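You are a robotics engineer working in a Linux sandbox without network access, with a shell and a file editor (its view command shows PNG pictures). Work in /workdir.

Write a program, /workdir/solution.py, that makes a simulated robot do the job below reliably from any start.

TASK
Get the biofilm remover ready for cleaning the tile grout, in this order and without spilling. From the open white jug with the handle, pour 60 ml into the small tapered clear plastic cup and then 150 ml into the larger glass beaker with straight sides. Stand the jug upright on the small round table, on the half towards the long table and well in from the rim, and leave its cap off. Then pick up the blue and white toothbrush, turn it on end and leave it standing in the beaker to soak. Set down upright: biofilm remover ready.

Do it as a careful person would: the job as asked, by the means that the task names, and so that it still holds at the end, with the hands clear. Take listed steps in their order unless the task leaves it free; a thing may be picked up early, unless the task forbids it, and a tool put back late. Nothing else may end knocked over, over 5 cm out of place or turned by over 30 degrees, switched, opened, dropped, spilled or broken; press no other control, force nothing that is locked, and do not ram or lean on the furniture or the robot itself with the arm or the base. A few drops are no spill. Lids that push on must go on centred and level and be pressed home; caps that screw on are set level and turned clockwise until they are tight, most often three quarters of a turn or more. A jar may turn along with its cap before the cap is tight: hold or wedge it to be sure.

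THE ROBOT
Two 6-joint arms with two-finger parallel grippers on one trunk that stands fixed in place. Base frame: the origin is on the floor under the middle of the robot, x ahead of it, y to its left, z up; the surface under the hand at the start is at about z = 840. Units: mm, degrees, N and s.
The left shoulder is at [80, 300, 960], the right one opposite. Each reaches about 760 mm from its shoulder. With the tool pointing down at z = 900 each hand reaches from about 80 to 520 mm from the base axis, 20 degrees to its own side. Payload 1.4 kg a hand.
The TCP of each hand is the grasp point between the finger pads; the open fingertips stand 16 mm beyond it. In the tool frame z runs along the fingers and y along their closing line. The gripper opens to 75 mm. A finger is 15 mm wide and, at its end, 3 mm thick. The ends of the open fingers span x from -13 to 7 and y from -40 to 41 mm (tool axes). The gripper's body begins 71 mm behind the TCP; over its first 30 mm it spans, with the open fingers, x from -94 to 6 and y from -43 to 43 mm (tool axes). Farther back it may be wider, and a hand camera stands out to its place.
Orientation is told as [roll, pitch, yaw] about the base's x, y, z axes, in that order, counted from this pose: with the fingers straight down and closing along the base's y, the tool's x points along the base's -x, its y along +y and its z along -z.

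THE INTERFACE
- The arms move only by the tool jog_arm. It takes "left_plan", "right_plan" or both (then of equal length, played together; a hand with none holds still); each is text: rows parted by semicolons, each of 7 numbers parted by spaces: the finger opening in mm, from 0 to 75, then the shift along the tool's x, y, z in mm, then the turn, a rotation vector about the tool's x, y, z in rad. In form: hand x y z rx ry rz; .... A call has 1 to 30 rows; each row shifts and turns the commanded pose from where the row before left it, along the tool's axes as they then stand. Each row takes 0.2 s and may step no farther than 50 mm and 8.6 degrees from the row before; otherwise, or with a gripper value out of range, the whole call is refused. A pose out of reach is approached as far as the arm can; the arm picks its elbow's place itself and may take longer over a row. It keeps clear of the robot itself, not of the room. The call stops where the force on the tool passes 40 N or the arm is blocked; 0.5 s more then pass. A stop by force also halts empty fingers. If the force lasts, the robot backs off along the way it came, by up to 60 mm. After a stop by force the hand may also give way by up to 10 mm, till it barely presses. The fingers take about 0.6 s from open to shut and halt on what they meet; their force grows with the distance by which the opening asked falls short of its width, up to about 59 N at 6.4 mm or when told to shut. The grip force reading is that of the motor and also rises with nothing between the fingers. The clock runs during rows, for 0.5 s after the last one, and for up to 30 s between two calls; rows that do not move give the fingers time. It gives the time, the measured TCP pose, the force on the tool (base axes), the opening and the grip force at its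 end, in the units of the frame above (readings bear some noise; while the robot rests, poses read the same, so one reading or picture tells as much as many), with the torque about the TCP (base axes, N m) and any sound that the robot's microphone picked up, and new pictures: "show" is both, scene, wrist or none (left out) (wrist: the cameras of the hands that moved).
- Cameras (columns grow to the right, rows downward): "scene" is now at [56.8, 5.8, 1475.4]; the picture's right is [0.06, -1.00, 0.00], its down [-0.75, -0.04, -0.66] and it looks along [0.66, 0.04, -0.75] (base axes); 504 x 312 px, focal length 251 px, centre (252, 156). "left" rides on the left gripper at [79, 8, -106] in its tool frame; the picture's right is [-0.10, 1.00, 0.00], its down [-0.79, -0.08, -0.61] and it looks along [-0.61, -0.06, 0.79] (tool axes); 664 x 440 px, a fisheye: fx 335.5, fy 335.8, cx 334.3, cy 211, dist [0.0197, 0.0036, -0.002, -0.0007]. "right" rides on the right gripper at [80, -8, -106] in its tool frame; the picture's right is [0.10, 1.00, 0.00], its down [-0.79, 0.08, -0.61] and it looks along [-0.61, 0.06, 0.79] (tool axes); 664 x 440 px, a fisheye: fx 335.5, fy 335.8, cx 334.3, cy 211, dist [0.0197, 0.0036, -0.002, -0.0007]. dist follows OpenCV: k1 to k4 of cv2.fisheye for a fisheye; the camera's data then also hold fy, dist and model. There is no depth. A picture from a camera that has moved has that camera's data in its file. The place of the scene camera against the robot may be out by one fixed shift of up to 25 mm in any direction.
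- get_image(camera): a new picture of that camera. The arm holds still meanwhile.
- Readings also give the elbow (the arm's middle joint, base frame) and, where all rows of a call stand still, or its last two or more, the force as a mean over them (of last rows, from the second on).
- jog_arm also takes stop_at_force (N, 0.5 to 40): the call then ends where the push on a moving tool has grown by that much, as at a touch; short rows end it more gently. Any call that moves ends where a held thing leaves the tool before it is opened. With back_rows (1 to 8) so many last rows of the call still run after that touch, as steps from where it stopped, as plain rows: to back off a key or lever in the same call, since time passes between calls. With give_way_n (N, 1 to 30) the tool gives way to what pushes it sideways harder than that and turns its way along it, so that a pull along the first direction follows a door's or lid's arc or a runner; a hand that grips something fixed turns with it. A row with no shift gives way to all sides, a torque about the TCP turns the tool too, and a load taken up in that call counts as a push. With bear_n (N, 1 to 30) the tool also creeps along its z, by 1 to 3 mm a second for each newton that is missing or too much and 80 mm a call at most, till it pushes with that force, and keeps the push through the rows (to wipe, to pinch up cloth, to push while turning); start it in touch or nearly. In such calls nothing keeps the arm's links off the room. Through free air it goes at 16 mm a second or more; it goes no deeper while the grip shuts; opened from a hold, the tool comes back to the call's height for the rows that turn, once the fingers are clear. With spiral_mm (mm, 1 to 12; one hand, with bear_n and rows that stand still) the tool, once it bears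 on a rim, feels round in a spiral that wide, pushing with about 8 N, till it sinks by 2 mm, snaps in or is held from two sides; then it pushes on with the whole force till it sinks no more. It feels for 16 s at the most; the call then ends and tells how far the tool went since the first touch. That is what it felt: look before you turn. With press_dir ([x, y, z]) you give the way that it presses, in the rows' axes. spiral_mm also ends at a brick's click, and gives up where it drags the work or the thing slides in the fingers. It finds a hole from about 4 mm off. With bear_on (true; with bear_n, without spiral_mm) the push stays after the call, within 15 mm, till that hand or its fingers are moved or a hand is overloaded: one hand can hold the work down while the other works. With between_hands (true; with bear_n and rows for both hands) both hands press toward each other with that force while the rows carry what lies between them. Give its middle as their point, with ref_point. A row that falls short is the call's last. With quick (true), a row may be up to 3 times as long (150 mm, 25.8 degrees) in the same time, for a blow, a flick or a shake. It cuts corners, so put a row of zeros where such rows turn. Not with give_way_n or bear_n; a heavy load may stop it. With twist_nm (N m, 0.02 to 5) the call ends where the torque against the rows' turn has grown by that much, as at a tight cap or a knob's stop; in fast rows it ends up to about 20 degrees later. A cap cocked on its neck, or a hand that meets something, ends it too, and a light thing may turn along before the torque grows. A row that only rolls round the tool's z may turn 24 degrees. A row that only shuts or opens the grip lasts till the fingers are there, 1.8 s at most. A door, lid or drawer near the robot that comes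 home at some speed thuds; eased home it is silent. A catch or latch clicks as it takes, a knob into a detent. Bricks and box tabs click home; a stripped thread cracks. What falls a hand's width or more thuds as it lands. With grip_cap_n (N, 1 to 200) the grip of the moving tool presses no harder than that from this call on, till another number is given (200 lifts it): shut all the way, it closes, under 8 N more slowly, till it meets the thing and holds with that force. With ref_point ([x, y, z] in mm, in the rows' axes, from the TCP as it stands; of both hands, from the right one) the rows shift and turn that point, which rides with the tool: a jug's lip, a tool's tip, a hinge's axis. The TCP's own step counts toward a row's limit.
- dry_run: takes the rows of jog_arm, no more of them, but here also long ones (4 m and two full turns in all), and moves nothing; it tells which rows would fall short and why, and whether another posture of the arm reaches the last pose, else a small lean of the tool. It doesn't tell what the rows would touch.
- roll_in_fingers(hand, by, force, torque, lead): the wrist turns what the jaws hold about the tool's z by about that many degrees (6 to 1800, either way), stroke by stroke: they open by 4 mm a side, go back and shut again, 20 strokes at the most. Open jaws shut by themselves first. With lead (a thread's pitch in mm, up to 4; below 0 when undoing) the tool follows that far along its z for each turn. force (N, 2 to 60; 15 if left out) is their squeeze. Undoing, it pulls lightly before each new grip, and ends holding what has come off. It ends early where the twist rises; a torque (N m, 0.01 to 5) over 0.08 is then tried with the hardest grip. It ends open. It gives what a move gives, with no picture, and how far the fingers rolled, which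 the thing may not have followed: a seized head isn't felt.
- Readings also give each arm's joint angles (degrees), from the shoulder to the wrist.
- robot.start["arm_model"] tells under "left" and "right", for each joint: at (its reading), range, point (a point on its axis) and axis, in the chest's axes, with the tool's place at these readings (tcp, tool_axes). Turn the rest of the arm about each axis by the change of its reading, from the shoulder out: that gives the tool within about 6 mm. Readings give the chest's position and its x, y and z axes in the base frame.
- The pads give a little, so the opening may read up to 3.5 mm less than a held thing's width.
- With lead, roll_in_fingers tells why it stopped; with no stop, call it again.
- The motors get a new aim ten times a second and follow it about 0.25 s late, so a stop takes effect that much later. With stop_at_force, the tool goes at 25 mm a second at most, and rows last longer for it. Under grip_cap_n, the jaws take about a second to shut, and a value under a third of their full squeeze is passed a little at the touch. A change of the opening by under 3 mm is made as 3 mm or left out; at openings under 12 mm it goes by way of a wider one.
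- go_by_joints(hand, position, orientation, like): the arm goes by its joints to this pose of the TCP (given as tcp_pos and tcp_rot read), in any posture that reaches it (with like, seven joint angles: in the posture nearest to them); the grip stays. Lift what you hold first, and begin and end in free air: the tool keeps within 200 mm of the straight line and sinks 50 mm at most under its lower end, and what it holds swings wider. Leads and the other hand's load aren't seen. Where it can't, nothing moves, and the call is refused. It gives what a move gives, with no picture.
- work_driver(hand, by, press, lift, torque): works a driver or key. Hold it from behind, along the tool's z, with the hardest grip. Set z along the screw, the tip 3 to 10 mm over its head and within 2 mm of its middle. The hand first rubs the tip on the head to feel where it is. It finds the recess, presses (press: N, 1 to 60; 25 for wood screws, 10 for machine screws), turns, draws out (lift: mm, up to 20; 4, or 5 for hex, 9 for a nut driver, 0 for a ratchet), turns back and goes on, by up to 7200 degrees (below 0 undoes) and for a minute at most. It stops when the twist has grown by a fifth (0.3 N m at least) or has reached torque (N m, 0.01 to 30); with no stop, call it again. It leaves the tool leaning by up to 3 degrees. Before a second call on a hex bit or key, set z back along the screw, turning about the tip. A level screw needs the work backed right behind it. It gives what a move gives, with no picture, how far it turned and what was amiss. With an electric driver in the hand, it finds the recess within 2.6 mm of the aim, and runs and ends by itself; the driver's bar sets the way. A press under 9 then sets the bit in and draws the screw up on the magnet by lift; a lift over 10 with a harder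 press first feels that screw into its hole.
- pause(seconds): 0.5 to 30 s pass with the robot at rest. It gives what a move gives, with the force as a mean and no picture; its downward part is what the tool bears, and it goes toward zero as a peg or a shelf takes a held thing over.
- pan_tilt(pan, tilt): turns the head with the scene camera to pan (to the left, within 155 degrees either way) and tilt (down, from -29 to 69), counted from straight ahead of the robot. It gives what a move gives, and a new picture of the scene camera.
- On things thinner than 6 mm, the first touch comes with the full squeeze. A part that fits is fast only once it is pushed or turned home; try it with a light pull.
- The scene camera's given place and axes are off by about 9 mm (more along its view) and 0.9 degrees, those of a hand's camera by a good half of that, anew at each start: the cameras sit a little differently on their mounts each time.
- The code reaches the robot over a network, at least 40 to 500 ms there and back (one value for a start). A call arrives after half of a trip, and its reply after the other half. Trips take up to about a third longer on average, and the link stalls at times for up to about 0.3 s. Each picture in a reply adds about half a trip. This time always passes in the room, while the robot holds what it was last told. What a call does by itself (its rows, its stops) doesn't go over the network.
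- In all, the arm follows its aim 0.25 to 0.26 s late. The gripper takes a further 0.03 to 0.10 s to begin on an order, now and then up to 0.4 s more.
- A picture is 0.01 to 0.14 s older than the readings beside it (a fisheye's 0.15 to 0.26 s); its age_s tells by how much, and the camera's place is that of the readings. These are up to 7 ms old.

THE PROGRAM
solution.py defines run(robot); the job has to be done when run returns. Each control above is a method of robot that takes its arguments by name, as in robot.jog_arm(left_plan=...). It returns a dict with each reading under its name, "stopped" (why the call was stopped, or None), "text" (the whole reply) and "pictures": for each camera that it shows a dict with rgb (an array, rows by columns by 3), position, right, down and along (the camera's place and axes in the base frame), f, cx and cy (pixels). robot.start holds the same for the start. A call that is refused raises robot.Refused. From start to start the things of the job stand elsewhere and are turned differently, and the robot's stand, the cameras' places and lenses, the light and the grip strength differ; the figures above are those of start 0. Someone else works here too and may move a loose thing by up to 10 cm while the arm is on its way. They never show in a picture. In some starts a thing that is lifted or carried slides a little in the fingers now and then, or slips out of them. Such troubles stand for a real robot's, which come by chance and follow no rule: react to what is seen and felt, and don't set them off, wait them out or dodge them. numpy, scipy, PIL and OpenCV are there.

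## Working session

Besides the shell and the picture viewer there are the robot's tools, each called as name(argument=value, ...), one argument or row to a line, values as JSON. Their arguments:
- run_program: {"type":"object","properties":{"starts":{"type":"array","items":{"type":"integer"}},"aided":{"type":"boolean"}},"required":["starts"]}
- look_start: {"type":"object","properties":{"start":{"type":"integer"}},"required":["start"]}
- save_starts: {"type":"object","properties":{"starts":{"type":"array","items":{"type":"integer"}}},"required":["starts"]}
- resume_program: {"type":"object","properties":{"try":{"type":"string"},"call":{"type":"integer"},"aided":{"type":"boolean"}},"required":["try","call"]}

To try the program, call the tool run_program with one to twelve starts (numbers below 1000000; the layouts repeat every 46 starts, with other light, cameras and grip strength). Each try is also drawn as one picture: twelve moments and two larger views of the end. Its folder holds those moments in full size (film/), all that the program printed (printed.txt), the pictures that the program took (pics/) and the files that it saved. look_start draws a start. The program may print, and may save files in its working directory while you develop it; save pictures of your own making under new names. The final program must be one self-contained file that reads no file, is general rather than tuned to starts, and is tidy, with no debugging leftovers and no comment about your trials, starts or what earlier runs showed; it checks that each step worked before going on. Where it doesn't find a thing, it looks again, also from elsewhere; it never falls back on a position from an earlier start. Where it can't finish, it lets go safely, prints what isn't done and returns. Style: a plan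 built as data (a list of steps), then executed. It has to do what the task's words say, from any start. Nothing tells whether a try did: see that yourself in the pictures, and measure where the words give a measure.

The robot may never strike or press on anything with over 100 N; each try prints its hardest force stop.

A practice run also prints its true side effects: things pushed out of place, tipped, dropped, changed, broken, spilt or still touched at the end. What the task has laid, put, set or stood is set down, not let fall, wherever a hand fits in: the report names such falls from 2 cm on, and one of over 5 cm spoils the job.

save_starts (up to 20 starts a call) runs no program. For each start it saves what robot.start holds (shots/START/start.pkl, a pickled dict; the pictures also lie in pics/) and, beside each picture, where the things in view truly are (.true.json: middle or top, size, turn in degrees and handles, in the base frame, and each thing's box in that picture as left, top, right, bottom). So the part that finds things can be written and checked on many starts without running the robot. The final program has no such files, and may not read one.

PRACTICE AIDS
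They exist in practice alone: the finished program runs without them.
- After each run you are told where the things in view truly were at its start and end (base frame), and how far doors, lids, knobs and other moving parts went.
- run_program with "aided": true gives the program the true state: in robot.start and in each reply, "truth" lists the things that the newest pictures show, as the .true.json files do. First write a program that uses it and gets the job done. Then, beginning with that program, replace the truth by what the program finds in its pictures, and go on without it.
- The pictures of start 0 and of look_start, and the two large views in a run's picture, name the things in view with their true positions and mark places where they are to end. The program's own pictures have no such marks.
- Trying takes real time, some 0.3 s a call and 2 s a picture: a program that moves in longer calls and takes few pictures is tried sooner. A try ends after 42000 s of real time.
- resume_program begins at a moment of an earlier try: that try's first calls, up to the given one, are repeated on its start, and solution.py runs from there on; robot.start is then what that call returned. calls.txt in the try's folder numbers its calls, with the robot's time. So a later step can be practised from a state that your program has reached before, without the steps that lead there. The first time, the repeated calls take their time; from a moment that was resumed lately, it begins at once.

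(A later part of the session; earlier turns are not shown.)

```bash
cd /workdir; wc -l src/*.py; ls runs | tail -15; cat dev/hh.sh dev/lg.sh dev/mk.sh
```

```text
   149 src/a_kin.py
   108 src/b_geo.py
   222 src/c_vis.py
   392 src/d_things.py
   122 src/d_x_gauge.py
   415 src/e_plan.py
   148 src/f_arm.py
   633 src/g_job.py
  2189 total
027_start34
027_start44
027_start6
028_start17
028_start21
028_start22
028_start25
028_start27
028_start29
028_start36
028_start4
028_start41
028_start43
028_start44
028_start7
#!/bin/bash
# hh.sh RUN : headline log with call numbers
awk '{ if ($1 ~ /^[0-9]+$/) n=$1; if ($0 ~ /##|Stopped|ready|STOPPED|REFUSED/) print n, $0 }' /workdir/runs/$1/log.txt | sed -E 's/ cpu [0-9.]+//; s/ +\. [a-z_]+ / /; s/ @[0-9]+$//; s/\[ +/[/g; s/  +/ /g; s/## //; s/lip ahead.aside.z/lip/; s/true lip-vessel/at/; s/believed-true/err/; s/ trip [0-9.]+//' | cut -c1-${2:-140}
#!/bin/bash
# lg.sh RUN FROM TO : compact log between call numbers
awk -v a=$2 -v b=$3 '{ if ($1 ~ /^[0-9]+$/) n=$1; if (n>=a && n<=b) print }' /workdir/runs/$1/log.txt | sed -E 's/ cpu [0-9.]+//; s/ @[0-9]+$//; s/^ +//; s/jog_arm //; s/\/follow\/play//; s/\/play//; s/get_image \{.camera.: .([a-z]+).\}/IMG \1/; s/ F \[[^]]*\]//; s/\[ +/[/g; s/  +/ /g; s/level_by_planks/planks/' | grep -v "^load err" | cut -c1-${4:-150}
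#!/bin/bash
# mk.sh WATCHDOG extra.py...   builds solution.py with dev hooks
cd /workdir; W=$1; shift
(cat src/[a-z]_*.py; echo; echo "WATCHDOG=$W"; cat dev/hooks.py; for f in "$@"; do cat dev/$f; done) > solution.py
```

```bash
cd /workdir; cat src/g_job.py
```

```text
# ---------------------------------------------------------------- the job

class Dose:
    """A pour that is timed by the gauge. Pictures tell no time, so the robot's clock is reckoned on between moves."""
    ALLOWANCE = 1.03  # The stream weakens before the jug is tipped back, so the aim is a little high.

    def __init__(self, job, pour, gauge, amount):
        self.job, self.pour, self.gauge, self.amount, self.before = job, pour, gauge, amount, job.poured[pour.name]
        self.trip = self.epoch = 0.0
        job.right.wait(0.5)
        self.set_clock()
        gauge.zero([job.left.picture(0.0) for _ in range(3)], self.before, 1.25 * amount + 20)
        job.right.wait(0.5)
        self.trip = max(0.04, (job.right.time - 0.5 - self.now()) / 5.5)
        self.set_clock()
        self.flow = Flow(pour.onset + job.late - self.before / pour.ml_a_degree, pour.ml_a_degree, self.before,
                         self.now(), job.stance(pour.side).tilt)

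    def set_clock(self):
        self.epoch = self.job.right.time + self.trip / 2 - time.process_time()

    def now(self):
        return self.epoch + time.process_time()

    def sleep(self, seconds):
        time.sleep(max(seconds, 0.0))
        self.epoch += max(seconds, 0.0)

    def onset(self):
        return self.flow.likely(self.flow.onset) + self.before / self.pour.ml_a_degree

    def tip(self, tilt):
        """Tips the jug. A lip that stays high tells that the hand rests on something, so the pour goes on higher up."""
        goal = self.pour.at(tilt)
        self.job.bring(goal)
        self.set_clock()
        stance = self.job.stance(self.pour.side)
        self.flow.tipped(self.job.right.time, stance.tilt)
        if stance.lip[2] > goal.lip[2] + 14:
            self.pour.lip = self.pour.lip + 10 * UP

    def read(self, after):
        self.sleep(after)
        asked, view = self.now(), self.job.left.picture(0.0)
        self.epoch += 1.5 * self.trip
        self.flow.weigh(asked + self.trip / 2 - view.age, self.gauge.volumes, self.gauge.read(view))
        self.job.poured[self.pour.name] = self.flow.likely(self.flow.poured)

    def run(self):
        """Tips the jug until it runs well, watches the level rise and tips it back in time."""
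        flow, trip, amount, looks = self.flow, self.trip, self.ALLOWANCE * self.amount, 2
        for _ in range(50):
            poured, stream = flow.forecast(self.now() + trip / 2 + 0.35)
            short, wait = amount - poured, max(0.0, 0.3 - 1.5 * trip if looks else 0.45 - trip)
            if short < max(stream * (wait + 1.5 * trip + 0.2), 0.02 * amount):
                self.sleep(min(short / max(stream, 1.0), 2.0))
                break
            wanted = np.clip(short / (1.6 + 2 * trip), 6.0, 6.0 + amount / 7.5)
            tilt = min(flow.tilt_for(wanted, self.now() + 1.0), flow.tilt + 4, self.pour.onset + 16)
            if looks > (stream > 5) and tilt > flow.tilt + 0.9 and short > stream * (1.6 + 3 * trip):
                self.tip(tilt)
                looks = 0
            else:
                self.read(wait)
                looks += 1
        self.tip(flow.tilt - 10)
        for after in (0.8, 0.3, 0.3):
            self.read(after)


class Job:
    """The steps of the job, and what is known of the table and the things on it."""

    def __init__(self, robot):
        self.robot = robot
        self.left, self.right = Arm(robot, 'left'), Arm(robot, 'right')
        self.table, self.places = None, {}
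        self.load, self.last_seen, self.side, self.brush_grip = None, None, 90.0, None
        self.poured, self.late = {'cup': 0.0, 'beaker': 0.0}, 0.0

    # ------------------------------------------------------------ moving about and looking

    def posts(self, *without):
        posts = [post for name, pose in self.places.items() if name not in without for post in posts_of(name, pose)]
        if self.table is not None:
            posts += [(*place(self.table, [LONG_TABLE_EDGE + 230, y, 0])[:2], 160, 175) for y in range(500, 1200, 100)]
        return posts

    def travel(self, arm, goal):
        busy = (self.right if arm is self.left else self.left).cloud()
        if arm is self.left and self.load:
            busy = np.vstack([busy, place(self.load.pose, JUG_CLOUD)])
        if not arm.follow(plan_travel(arm.hand, arm.pose, goal, self.posts(), busy)):
            raise Trouble('the %s arm met something on its way' % arm.hand)

    def look(self, arm):
        """A view from a hand, set right by the planks and the known things, whose places it brings up to date."""
        arm.correct(blend(arm.pose, shifted(arm.read, arm.offset * [1, 1, 0]), 0.5))
        view = arm.picture()
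        flat, value = register(view, self.table, self.places)
        arm.learn(view)
        if flat and value > 0.6:
            for name in [name for name in self.places if name != 'pail' and in_sight(view, name, self.places) > 0.6]:
                pose, value = nudge(view, THINGS[name], self.places[name], 6.0)
                if value > THINGS[name].sure and np.linalg.norm(pose[0] - self.places[name][0]) < 18:
                    self.places[name] = blend(self.places[name], pose, 0.6)
        if arm is self.right:
            self.shift_map(-arm.offset * [1, 1, 0], view)
        return view

    def shift_map(self, by, view):
        """Keeps the places in the terms of the right arm, which does the work."""
        self.table, view.pose = shifted(self.table, by), shifted(view.pose, by)
        self.places = {name: shifted(pose, by) for name, pose in self.places.items()}
        for arm in (self.left, self.right):
            arm.offset = arm.offset + by

    def look_at(self, arm, target, azimuth, distance, slope):
        arm.opening = WIDE_OPEN
        self.travel(arm, plan_look(arm.hand, target, azimuth, distance, slope, self.posts()))
        return self.look(arm)

    def find(self, name, views, radius=None):
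        """Searches pictures for a thing, all over the small table or so far round its last place."""
        thing, old = THINGS[name], self.places.get(name)
        spots = place(self.table, block(*[(-half, half) for half in OVAL + 20], (0, 0), thing.step)[::2])
        taken = [(x, y, 0.85 * r + 0.7 * thing.posts[0][1], 1) for x, y, r, high in self.posts(name) if high > 30]
        spots = spots[(inside(self.table, spots) > -20) & ~within(spots + UP / 2, taken)]
        headings = [0] if thing.round else np.arange(0, 360, 12)
        if radius:
            spots = np.vstack([spots[np.linalg.norm(spots - old[0], axis=1) < radius], old[0]])
            headings = [0] if thing.round else heading_of(old) + np.arange(-48, 49, 12)
        pose = search(views, thing, spots, headings, thing.step)[0]
        value = max(likeness(view, thing, pose[0][None], pose[1][None], 1.0, True)[0] for view in views)
        if radius:
            near, near_value = nudge(views[-1], thing, old, 5.0)
            if near_value > max(thing.sure, value * (0.8 if isinstance(thing, Vessel) else 1.0)):
                pose, value = near, near_value
        if value > thing.sure:
            self.places[name] = pose
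        return value > thing.sure

    def see(self, name, azimuth, distance, slope):
        """Finds a thing again with the right hand's camera; from other sides, then from afar, if need be."""
        target = self.places[name][0] + THINGS[name].posts[0][2] / 2.5 * UP
        for aside, farther, radius in ((0, 0, 125), (-30, 70, 160), (25, 70, None)):
            if self.find(name, [self.look_at(self.right, target, azimuth + aside, distance + farther, slope)], radius):
                return
        self.survey()

    def survey(self):
        """Finds the small table and the things on it."""
        for arm in (self.left, self.right):
            arm.opening = WIDE_OPEN
            if self.table is None:
                arm.follow([shifted(arm.pose, [-50, 0, 130])])
            self.travel(arm, PARK[arm.hand])
        for pan, tilt in ((-12, 42), (-24, 47), (2, 36)):
            scene = View(self.robot.pan_tilt(pan=pan, tilt=tilt)['pictures']['scene'])
            table, value = find_table(scene)
            if value > 0.7:
                break
        else:
            raise Trouble('the small table was not found')
        self.table, self.places, views = table, {}, []
        for name in ('pail', 'jug', 'brush', 'cap'):
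            self.find(name, [scene])
        for arm, x, y, azimuth in SURVEY:
            arm = getattr(self, arm)
            views.append(self.look_at(arm, place(self.table, [x, y, 40]), azimuth, 370, 36))
            if len(views) > 1:
                self.travel(arm, PARK[arm.hand])
                scene.pose = match_level(scene, self.places)[0]
                missing = [name for name in THINGS if name not in self.places and not self.find(name, views + [scene])]
                if set(missing) <= {'cap'}:
                    return
        raise Trouble('the %s was not found' % missing[0])

    def close_look(self, point):
        """Sets the right arm's pose right against a point of the jug before it; False if the jug is not there."""
        arm, known = self.right, self.places['jug']
        seen, value = locate(arm.picture(), THINGS['jug'], known, np.array(point), 12.0, (2.0, 2.0, 1.5))
        miss = place(seen, point) - place(known, point)
        if value < 0.4 or np.linalg.norm(miss) > 45 or abs(miss @ arm.pose[1][:, 1]) > 24:
            return False
        arm.correct(compose(compose(known, invert(seen)), arm.pose))
        return True

    # ------------------------------------------------------------ the jug

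    def choose_grips(self):
        """The grips on the jug from which both vessels are poured into well, the best first."""
        costs = []
        for grip in BODY_GRIPS:
            plans = [plan_pours(Site(self.places, grip), name, self.places[name][0]) for name in ('cup', 'beaker')]
            costs.append(sum(weight * (plan[0][0] if plan else 1000) for weight, plan in zip((1, 0.5), plans))
                         - 1.2 * grip[0][0] + 0.3 * grip[0][2])
        return [BODY_GRIPS[k] for k in np.argsort(costs) if costs[k] < min(costs) + 8]

    def see_jug(self):
        jug = self.places['jug']
        self.see('jug', radial(jug[0]) + np.clip(wrap(heading_of(jug) - radial(jug[0])), -30, 30), 310, 29)

    def twist_jug(self, grip, way):
        """Takes the standing jug by its neck and turns it on the table."""
        arm, pose = self.right, compose(self.places['jug'], grip)
        arm.opening = NECK_OPENING
        self.travel(arm, backed(pose, 50))
        arm.settle(backed(pose, 50))
        if not self.close_look(NECK):
            return
        arm.shift([pose])
        arm.settle(pose)
        arm.grip(0, grip_cap_n=200)
        if 25 < arm.width < 42:
            held = compose(invert(self.places['jug']), arm.pose)
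            arm.follow([shifted(compose(jug, held), -3 * UP) for jug in way[1:]], 12)
            self.places['jug'] = flat_on_table(compose(arm.pose, invert(held)))
            arm.follow([arm.pose])
        arm.grip(NECK_OPENING + 6)
        arm.follow([backed(arm.pose, 50)], 15)

    def grasp_jug(self, grip):
        arm, (far, near, goal) = self.right, approach(self.places['jug'], grip)
        self.travel(arm, far)
        for pose in (far, near):
            arm.shift([pose])
            arm.settle(pose)
            if not self.close_look([-63.5, 0, 115]):
                return False
        arm.settle(near, 1.5)
        arm.shift([goal])
        arm.grip(0, grip_cap_n=200)
        self.load = Load(arm, grip)
        if not (56 < arm.width < 66 and self.see_load() and self.load.grip[0][0] > grip[0][0] - 9):
            self.leave_jug()
        return self.load is not None

    def see_load(self, view=None):
        """Looks how the jug sits in the hand; False if it cannot be told or has slid too far."""
        load, view, jug = self.load, view or self.right.picture(0.2, fingers=False), THINGS['jug']
        seen, value = locate(view, jug, load.pose, load.grip[0], (7, 3, 8), (1.5, 4, 0.5))
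        if value < 0.85 * load.clear:
            wider = locate(view, jug, load.pose, load.grip[0], (14, 4, 20), (2, 10, 0.5))
            seen, value = max((seen, value), wider, key=lambda one: one[1])
        if value < 0.45:
            return False
        load.grip, load.clear = compose(invert(seen), self.right.pose), value
        return load.grip[0][0] > -36 and load.grip[0][2] < 152

    def leave_jug(self):
        arm = self.right
        arm.grip(WIDE_OPEN)
        back = -unit(arm.pose[1][:, 2] * [1, 1, 0])
        start, self.load = shifted(arm.pose, arm.command[0] - arm.read[0]), None
        arm.follow([shifted(start, 80 * back + 4 * UP), shifted(start, 105 * back + 30 * UP)], 15)

    def take_jug(self):
        if self.load:
            return
        grips = None
        for _ in range(9):
            self.see_jug()
            grips = grips or self.choose_grips()
            jug, posts = self.places['jug'], self.posts('jug')
            handy = [grip for grip in grips if can_take(jug, grip, posts)]
            stroke = None if handy else plan_twist(jug, grips[0], posts, self.table)
            handy += [grip for grip in BODY_GRIPS if can_take(jug, grip, posts, 3.0)]
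            if stroke:
                self.twist_jug(*stroke)
            elif not handy:
                raise Trouble('the jug is out of reach')
            elif self.grasp_jug(handy[0]):
                self.carry([upright(shifted(self.places.pop('jug'), 38 * UP), 90)])
                return
        raise Trouble('the jug could not be picked up')

    def carry(self, way, wary=True):
        for stance in way:
            self.bring(stance)
            if not self.see_load() and wary:
                raise Trouble('the jug does not sit well in the hand')

    def bring(self, stance):
        self.last_seen = self.load.pose
        if not self.load.move(stance.pose()):
            raise Trouble('the jug met something on its way')

    def stance(self, side):
        """The held jug's stance, taken as tipping to a side."""
        lip, rot = place(self.load.pose, lip_on_jug(side)), self.load.pose[1]
        axis = rot @ towards(side + 90)
        return Stance(lip, wrap(bearing(axis) - 90 - side), side, math.degrees(math.acos(min(1.0, rot[2, 2]))))

    def straighten(self, stance):
        """Draws the tilted jug back from a vessel and brings it upright."""
        site, ahead, goals = Site(self.places, self.load.grip), radial(stance.lip), [beside(stance)]
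        for back in (130, 180, 80, 230):
            for swing in (0, -12, 12):
                lip = ARM_BASE['right'] + rz(swing) @ (stance.lip - back * towards(ahead) - ARM_BASE['right'])
                goals.append(Stance(lip, 0.5 * (stance.heading + ahead), stance.side, 0.0))
        for goal in goals:
            way = site.carry(stance, goal)
            if way:
                return self.carry(way, False)
< truncated lines 308-327 >
...340, 38) for azimuth in (-25, -55)]
        for name in names:
            if not (self.find(name, views, 125) or self.find(name, views)):
                raise Trouble('the %s was not found again' % name)

    def watch(self, name, busy):
        """Brings the left hand to where it sees into a vessel, clear of the busy points, and sets it right by that."""
        arm, vessel, other = self.left, THINGS[name], 'cup' if name == 'beaker' else 'beaker'
        for least, other_least in ((0.25, 0.13), (0.22, -1.0), (0.18, -1.0), (0.18, -1.0)):
            self.travel(arm, plan_watch(posts_of(name, self.places[name])[0], busy, self.posts(), arm.as_read))
            arm.wait(0.6)
            view = self.look(arm)
            known = self.places[name]
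            missed = [one for one, bar in ((name, least), (other, other_least)) if self.misses(view, one, bar)]
            if missed:
                self.find_vessels(missed)
            elif Glimpse(view, vessel, known).share > 0.9 and lookup(view.open, view.project(known[0])) > 0.5:
                seen = locate(view, vessel, known, vessel.height / 2 * UP, 3.0, 0.5)[0]
                view.pose = compose(compose(known, invert(seen)), view.pose)
                arm.correct(compose(view.pose, invert(arm.mount)))
                return Gauge(view, vessel, known)
        raise Trouble('the left hand does not get to see into the ' + name)

    def prepare(self, name):
        """Plans a pour and the way to it, and sets the left hand to watch it."""
        for _ in range(3):
            site, known = Site(self.places, self.load.grip), dict(self.places)
            plans = ((pour, self.way_to(site, pour.poised())) for _, pour in plan_pours(site, name, known[name][0])[:20])
            pour, way = next((plan for plan in plans if plan[1]), (None, None))
            if pour is None:
                raise Trouble('there is no way to pour into the ' + name)
            gauge = self.watch(name, np.vstack([np.vstack([place(stance.pose(), JUG_CLOUD),
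                                                           arm_cloud('right', compose(stance.pose(), site.grip))])
                                                for stance in pour.stances() + way]))
            if max(np.linalg.norm(self.places[one][0] - known[one][0]) for one in ('cup', 'beaker')) < 12:
                site, spot = Site(self.places, self.load.grip), pour.spot + self.places[name][0] - known[name][0]
                return Pour(site, name, spot, pour.heading, pour.side), way, gauge
        raise Trouble('the %s does not stay in its place' % name)

    def aim_lip(self, pour, gauge, way):
        """Brings the jug's lip over a vessel in stages, each set right by sight; False if the vessel has left its place."""
        self.carry(way[:-1])
        last = pour.at(pour.onset + self.late - 10)
        for stance, doubt in ((way[-1], 12.0), (pour.poised(), 6.0), (last, 5.0)):
            self.bring(stance)
            own, watch = self.right.picture(0.2, fingers=False), self.left.picture(0.0)
            if not self.see_load(own):
                raise Trouble('the jug does not sit well in the hand')
            if gauge.is_gone(watch):
                return False
            if not self.sight_lip(pour, own, watch, doubt) and stance is not last:
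                raise Trouble('the jug is not seen over the ' + pour.name)
        return True

    def sight_lip(self, pour, own, watch, doubt):
        """Corrects the jug's pose by where both hands' cameras see it against the vessel; False if neither does."""
        arm, vessel, known, sightings = self.right, THINGS[pour.name], self.places[pour.name], []
        jug, lip, middle = self.load.pose, lip_on_jug(pour.side), 0.7 * vessel.height * UP
        seen, value = locate(watch, THINGS['jug'], jug, lip, doubt, 2.0)
        if value > 0.38:
            sightings.append((place(seen, lip) - place(jug, lip), place(jug, lip) - watch.pose[0], 2.0, 10.0))
        rot = blend(jug, seen, 0.6 * (value > 0.38))[1]
        own.cover('right', arm.width)
        own.blind(own.project(place(jug, JUG_BODY)))
        seen, value = locate(own, vessel, known, middle, doubt, 1.0)
        if value > 0.25 and Glimpse(own, vessel, seen).share > 0.3:
            sightings.append((place(known, middle) - place(seen, middle), place(known, middle) - own.pose[0], 3.5, 20.0))
        arm.correct(compose((place(jug, lip) + fuse(sightings, doubt) - rot @ lip, rot), self.load.grip))
        return bool(sightings)

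    def dose(self, pour, gauge, amount):
        """Pours into a vessel, and tops up if that leaves it short."""
        dose = Dose(self, pour, gauge, amount)
        for _ in range(3):
            dose.run()
            if self.poured[pour.name] > 0.93 * amount:
                break
        self.late = 0.7 * (dose.onset() - pour.onset)

    def pour(self, name, amount):
        for _ in range(3):
            if self.poured[name] > 0.85 * amount:
                return
            self.take_jug()
            pour, way, gauge = self.prepare(name)
            self.side = pour.side
            if self.aim_lip(pour, gauge, way):
                self.dose(pour, gauge, amount)
            self.carry([pour.poised()], False)
            self.straighten(pour.poised())
        if self.poured[name] < 0.85 * amount:
            raise Trouble('too little has run into the ' + name)

    def stand_jug(self):
        for _ in range(3):
            self.take_jug()
            self.travel(self.left, PARK['left'])
            load, site = self.load, Site(self.places, self.load.grip)
            spots = zip(range(12), plan_stand(load.grip, self.posts(), self.table, self.places['brush']))
            plans = ((jug, site.carry(self.stance(90), upright(jug, 90))) for _, jug in spots)
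            jug, way = next((plan for plan in plans if plan[1]), (None, None))
            if jug is None:
                raise Trouble('there is no place to stand the jug')
            self.carry(way, False)
            self.set_down(jug)
            self.see_jug()
            foot = self.places['jug'][0]
            if place(invert(self.table), foot)[0] > -45 and inside(self.table, foot) > 75:
                return
        raise Trouble('the jug does not stand where it should')

    def set_down(self, jug):
        load = self.load
        for high, borne in ((30, 1.0), (12, 1.0), (-8, 1.0), (-3, 0.5), (0, 0.0)):
            self.last_seen = load.pose
            load.move(shifted(jug, high * UP), borne)
        self.right.jump(self.right.read)
        self.places['jug'] = flat_on_table(load.pose)
        self.leave_jug()

    # ------------------------------------------------------------ the toothbrush

    def grasp_brush(self, grip):
        arm = self.right
        arm.opening = BRUSH_OPENING
        above = shifted(compose(self.places['brush'], grip), 45 * UP)
        self.travel(arm, above)
        arm.settle(above)
        expected = self.places['brush'][0]
        if not self.find('brush', [arm.picture()], 40) or np.linalg.norm(self.places['brush'][0] - expected) > 28:
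            return False
        pose = compose(self.places['brush'], grip)
        arm.shift([shifted(pose, 12 * UP)])
        arm.settle(shifted(pose, 12 * UP))
        arm.shift([shifted(pose, -14 * UP)], 6)
        arm.grip(0, grip_cap_n=25)
        held = compose(invert(self.places['brush']), arm.pose)
        self.brush_grip = (np.array([held[0][0], grip[0][1], grip[0][2]]), grip[1])
        away = 12 * unit((pose[0] - self.places['beaker'][0]) * [1, 1, 0])
        arm.follow([shifted(pose, 10 * UP + away / 2), shifted(pose, 45 * UP + away)], 12)
        if 7 < arm.width < 22:
            del self.places['brush']
            return True
        self.brush_grip = None
        arm.grip(BRUSH_OPENING)
        return False

    def carry_brush(self, goal):
        if not self.right.follow(plan_brush_way(self.right.pose, goal, self.brush_grip, self.posts(), self.left.cloud(), self.table)):
            raise Trouble('the toothbrush met something on its way')

    def lay_brush(self):
        """Lays the toothbrush where it can be taken with an upending grip."""
        self.carry_brush(shifted(compose(plan_relay(self.brush_grip, self.posts(), self.table), self.brush_grip), 45 * UP))
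        self.lower_brush()

    def lower_brush(self):
        """Sets the toothbrush down under where it is."""
        arm, brush = self.right, compose(self.right.pose, invert(self.brush_grip))
        pose = shifted(arm.pose, (TABLE + 5 - place(brush, BRUSH_CLOUD)[:, 2].min()) * UP)
        arm.follow([shifted(pose, -8 * UP)], 8)
        self.places['brush'], self.brush_grip = flat_on_table(brush), None
        arm.grip(BRUSH_OPENING)
        arm.follow([shifted(pose, 50 * UP)], 12)

    def take_brush(self):
        if self.brush_grip is not None:
            return
        for _ in range(6):
            self.see('brush', radial(self.places['brush'][0]), 260, 48)
            brush, posts = self.places['brush'], self.posts('brush')
            grip = first_grip(brush, UPENDING_GRIPS, posts, 8)
            if grip is not None:
                if self.grasp_brush(grip):
                    return
            else:
                grip = first_grip(brush, MOVING_GRIPS, posts, 10)
                if grip is None:
                    raise Trouble('the toothbrush is out of reach')
                if self.grasp_brush(grip):
                    self.lay_brush()
        raise Trouble('the toothbrush could not be picked up')

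    def sight_brush(self):
        """Corrects the right arm's pose by how far to the side the left hand's camera sees the toothbrush's head."""
        view, brush = self.left.picture(), compose(self.right.pose, invert(self.brush_grip))
        seen, value = locate(view, THINGS['brush'], brush, self.brush_grip[0], 12.0, 3.0)
        if value > 0.6:
            tip = place(brush, BRUSH_TIP) - view.pose[0]
            aside, sight = unit(np.cross(UP, tip)), place(seen, BRUSH_TIP) - view.pose[0]
            self.right.offset = self.right.offset + aside * (unit(sight) @ aside) * np.linalg.norm(tip)

    def brush_stands(self):
        """Whether the left hand's camera sees the toothbrush's blue grip over the beaker."""
        view, beaker = self.left.picture(), self.places['beaker'][0]
        poses = [head_down(beaker - out * towards(azimuth) + 3 * UP, azimuth, lean)
                 for azimuth in range(0, 360, 6) for out, lean in ((28, 32), (14, 25), (0, 18))]
        grips = np.array([place(pose, block((-70, -30), (0, 0), (4, 4), 5)[::4]) for pose in poses])
        return lookup(blur(view.field('blue'), 2.5), view.project(grips)).mean(1).max() > 0.3

    def soak_brush(self):
        self.take_brush()
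        arm, grip, beaker = self.right, self.brush_grip, self.places['beaker'][0]
        azimuth = plan_dip(beaker, grip, self.posts())

        def at(high, lean=0.0):
            return compose(head_down(self.places['beaker'][0] + high * UP, azimuth, lean), grip)

        busy = np.vstack([arm_cloud('right', shifted(at(high), -back * towards(azimuth)))
                          for high in (0, 120) for back in (0, 80)])
        self.watch('beaker', busy)
        self.carry_brush(at(140))
        arm.follow([at(122)], 15)
        for high in (122, 116):
            arm.settle(at(high))
            self.sight_brush()
        if not 7 < arm.width < 22:
            raise Dropped()
        arm.settle(at(116))
        arm.shift([at(50)])
        arm.settle(at(50))
        arm.shift([at(8), at(-6, 8)], 8)
        self.brush_grip = None
        arm.grip(BRUSH_OPENING + 12)
        arm.follow([shifted(at(10, 4), -70 * towards(azimuth))], 12)
        if not self.brush_stands():
            raise Trouble('the toothbrush does not stand in the beaker')

    # ------------------------------------------------------------ the end, and setbacks

    def park(self):
        for arm in (self.right, self.left):
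            self.travel(arm, PARK[arm.hand])

    def let_go(self):
        """Takes the hand away from what has slipped out of it."""
        arm = self.right
        arm.wait(1.0)
        arm.command = arm.read
        if self.load:
            self.places['jug'] = (on_table(place(self.last_seen, JUG_MASS_CENTRE)), rz(heading_of(self.last_seen)))
            arm.grip(WIDE_OPEN)
            arm.follow([shifted(arm.pose, 20 * UP - 100 * unit(arm.pose[1][:, 2] * [1, 1, 0]))], 15)
        self.load, self.brush_grip = None, None

    def put_down(self):
        """Sets down whatever the right hand holds: in a free place, or else where it is."""
        try:
            if self.load:
                if self.stance(self.side).tilt > 15:
                    self.straighten(self.stance(self.side))
                self.stand_jug()
            elif self.brush_grip is not None:
                self.lay_brush()
        except Dropped:
            self.let_go()
        except Trouble:
            if self.load:
                self.set_down(beside(self.stance(self.side)).pose())
            elif self.brush_grip is not None:
                self.lower_brush()

    def attempt(self, step, arguments):
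        """Does a step; after a slip or other trouble it frees the hand, looks over the table and tries again."""
        troubles = 0
        for retry in range(6):
            try:
                if retry:
                    self.survey()
                return step(self, *arguments)
            except Dropped:
                self.let_go()
            except Trouble:
                troubles += 1
                self.put_down()
                if troubles > 2:
                    raise
        raise Trouble('things keep slipping from the hand')


# Views of the small table: the hand, the point of the table that it looks at and the azimuth it looks along.
SURVEY = [('left', 60, 110, -60), ('left', 60, 110, -25), ('right', 0, 0, 25), ('left', 0, 0, -45), ('right', 0, 0, 55)]

PLAN = [
    ('look over the table', Job.survey, ()),
    ('pick up the jug', Job.take_jug, ()),
    ('pour 60 ml into the cup', Job.pour, ('cup', 60.0)),
    ('pour 150 ml into the beaker', Job.pour, ('beaker', 150.0)),
    ('stand the jug on the small table', Job.stand_jug, ()),
    ('pick up the toothbrush', Job.take_brush, ()),
    ('stand the toothbrush in the beaker', Job.soak_brush, ()),
    ('take the hands clear', Job.park, ()),
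]


def run(robot):
    job = Job(robot)
    for index, (words, step, arguments) in enumerate(PLAN):
        try:
            job.attempt(step, arguments)
        except (Trouble, Dropped, robot.Refused) as trouble:
            print('Stopped: %s. Not done: %s.' % (trouble, '; '.join(words for words, _, _ in PLAN[index:])))
            with contextlib.suppress(Trouble, Dropped, robot.Refused):
                job.put_down()
                job.park()
            return
    print('Biofilm remover ready: about %(cup).0f ml in the cup, %(beaker).0f ml in the beaker.' % job.poured)
```

```bash
cd /workdir; sed -n 305,330p src/g_job.py; cat src/f_arm.py
```

```text
            way = site.carry(stance, goal)
            if way:
                return self.carry(way, False)
        raise Trouble('there is no way back from the pour')

    def way_to(self, site, stance):
        """Stances that take the jug to a tilted one, upright for as long as there is room."""
        start = self.stance(stance.side)
        legs = [site.carry(start, beside(stance)), site.carry(beside(stance), stance)]
        if all(legs):
            return legs[0][:-1] + [max(legs[0][-1], legs[1][0], key=lambda s: s.lip[2])] + legs[1][1:]
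        return site.carry(start, stance)

    def misses(self, view, name, least):
        """Whether a picture that should show a vessel in its place does not."""
        glimpse = Glimpse(view, THINGS[name], self.places[name])
        return (glimpse.share > 0.4 and in_sight(view, name, self.places) > 0.6
                and nudge(view, glimpse, self.places[name], 5.0)[1] < least)

    def find_vessels(self, names):
        """Looks from higher up, and from two sides, for vessels that have left their places."""
        target = self.places[names[0]][0] + 30 * UP
        views = [self.look_at(self.left, target, azimuth, 340, 38) for azimuth in (-25, -55)]
        for name in names:
            if not (self.find(name, views, 125) or self.find(name, views)):
                raise Trouble('the %s was not found again' % name)


# ---------------------------------------------------------------- the arms

class Dropped(Exception):
    """What the hand held has left it."""


class Arm:
    """One arm. `read` is the tool's pose as the motors tell it, `pose` the same corrected by the cameras."""

    def __init__(self, robot, hand):
        self.robot, self.hand = robot, hand
        self.note(robot.start)
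        self.command, self.opening = self.read, WIDE_OPEN
        self.offset, self.twist = np.zeros(3), np.eye(3)
        self.mount = compose(invert(self.read), View(robot.start['pictures'][hand]).pose)

    def note(self, reply):
        self.read = np.array(reply[self.hand + '_tcp_pos'], float), from_angles(*reply[self.hand + '_tcp_rot'])
        self.width, self.squeeze = reply[self.hand + '_width'], reply[self.hand + '_finger_force']
        self.time = reply['time_s']
        return reply

    @property
    def pose(self):
        return self.read[0] + self.offset, self.read[1] @ self.twist

    def as_read(self, pose):
        return pose[0] - self.offset, pose[1] @ self.twist.T

    def cloud(self):
        return arm_cloud(self.hand, self.pose)

    def picture(self, rest=0.4, fingers=True):
        """A view from the hand once it has rested, blind where its own gripper is, or only the gripper's body."""
        time.sleep(rest)
        view = View(self.robot.get_image(camera=self.hand)['pictures'][self.hand])
        view.cover(self.hand, self.width if fingers else 160)
        self.read = compose(view.pose, invert(self.mount))
        view.pose, view.pivot = compose(self.pose, self.mount), self.pose[0]
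        return view

    def correct(self, pose):
        self.offset, self.twist = pose[0] - self.read[0], self.read[1].T @ pose[1]

    def learn(self, view):
        """Takes over what a corrected picture tells about the tool's true pose."""
        self.correct(compose(view.pose, invert(self.mount)))
        self.offset[2] *= 0.6

    def play(self, commands, **options):
        """Sends commanded poses as rows; False if the arm was stopped on the way."""
        for first in range(0, len(commands), 30):
            rows = []
            for pose in commands[first:first + 30]:
                shift, rot = compose(invert(self.command), pose)
                rows.append('%.1f %.3f %.3f %.3f %.5f %.5f %.5f' % (self.opening, *shift, *np.radians(turn_of(rot))))
                self.command = pose
            stopped = self.note(self.robot.jog_arm(**{self.hand + '_plan': ';'.join(rows)}, **options))['stopped']
            if stopped:
                self.command = self.read
                if 'held thing left' in stopped:
                    raise Dropped()
                return False
        return True

    def follow(self, poses, step=36.0):
        """Moves through poses by straight steps; False if the arm was stopped."""
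        commands, last = [], self.command
        for pose in map(self.as_read, poses):
            count = int(max(np.linalg.norm(pose[0] - last[0]) / (1.3 * step),
                            np.linalg.norm(turn_of(last[1].T @ pose[1])) / 8)) + 1
            commands += [blend(last, pose, (k + 1) / count) for k in range(count)]
            last = pose
        return self.play(commands)

    def settle(self, pose, within=2.5):
        """Makes up for the way in which the soft joints leave the tool off a pose."""
        for _ in range(2):
            goal = self.as_read(pose)
            miss, askew = goal[0] - self.read[0], turn_of(goal[1] @ self.read[1].T)
            if np.linalg.norm(miss) < within or np.linalg.norm(miss) > 30 or np.linalg.norm(askew) > 7:
                return
            self.play([(self.command[0] + 0.9 * miss, turn(0.7 * askew) @ self.command[1])])

    def shift(self, poses, step=12.0):
        """Like follow, but keeps the allowance that the command has over the tool's present pose."""
        extra = self.command[0] - self.read[0]
        return self.follow([shifted(pose, extra) for pose in poses], step)

    def grip(self, opening, **options):
        self.opening = opening
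        self.play([self.command] * 3, **options)

    def jump(self, command, splits=3):
        """Goes by the joints, which a heavy load does not hinder; in halves where the whole way is refused."""
        try:
            reply = self.note(self.robot.go_by_joints(hand=self.hand, position=command[0].tolist(),
                                                      orientation=angles_of(command[1])))
        except self.robot.Refused:
            if not splits:
                return False
            halfway = chain(self.hand, (joints(self.hand, self.command)[0] + joints(self.hand, command)[0]) / 2)[0]
            return self.jump(halfway, splits - 1) and self.jump(command, splits - 1)
        self.command = self.read if reply['stopped'] else command
        return not reply['stopped']

    def wait(self, seconds):
        self.note(self.robot.pause(seconds=float(np.clip(seconds, 0.5, 30))))


class Load:
    """The jug in the right hand. The joints sag under it and stick, and are commanded so as to allow for both."""
    STICKING, MOST_TRAIL = np.array([0.25, 0.7, 0.35, 0.6, 0.3, 0.3]), np.array([1.2, 2.0, 1.5, 3.5, 2.5, 3.5])

    def __init__(self, arm, grip):
        self.arm, self.grip, self.weight, self.borne, self.clear = arm, grip, 9.0, 0.0, 0.7
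        self.trail = np.array([self.STICKING, -self.STICKING])

    @property
    def pose(self):
        return compose(self.arm.pose, invert(self.grip))

    def sag(self, q):
        return self.weight * give('right', q, place(invert(self.grip), JUG_MASS_CENTRE))

    def check(self):
        if self.arm.width < 45 or self.arm.squeeze < 10:
            raise Dropped()

    def move(self, jug, borne=1.0):
        """Brings the jug to a pose, with the arm bearing a share of its weight."""
        goal, now, last = (joints('right', pose)[0] for pose in
                           (self.arm.as_read(compose(jug, self.grip)), self.arm.read, self.arm.command))
        rising, moving = (goal > now).astype(int), np.abs(goal - now) > 0.2
        each = np.arange(6)
        slack = np.where(moving, self.trail[rising, each], now - last - self.borne * self.sag(now))
        command = np.clip(goal - borne * self.sag(goal) - slack * (borne == 1), JOINT_LOW, JOINT_HIGH)
        arrived = self.arm.jump(chain('right', command)[0])
        self.check()
        self.borne, then = borne, joints('right', self.arm.read)[0]
        if arrived and borne == 1:
            change = np.where(moving, then - command - self.sag(then) - slack, 0.0)
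            self.trail += 0.45 * change
            self.trail[rising, each] += 0.25 * change
            self.trail = np.clip(self.trail, -self.MOST_TRAIL, self.MOST_TRAIL)
        return arrived
```

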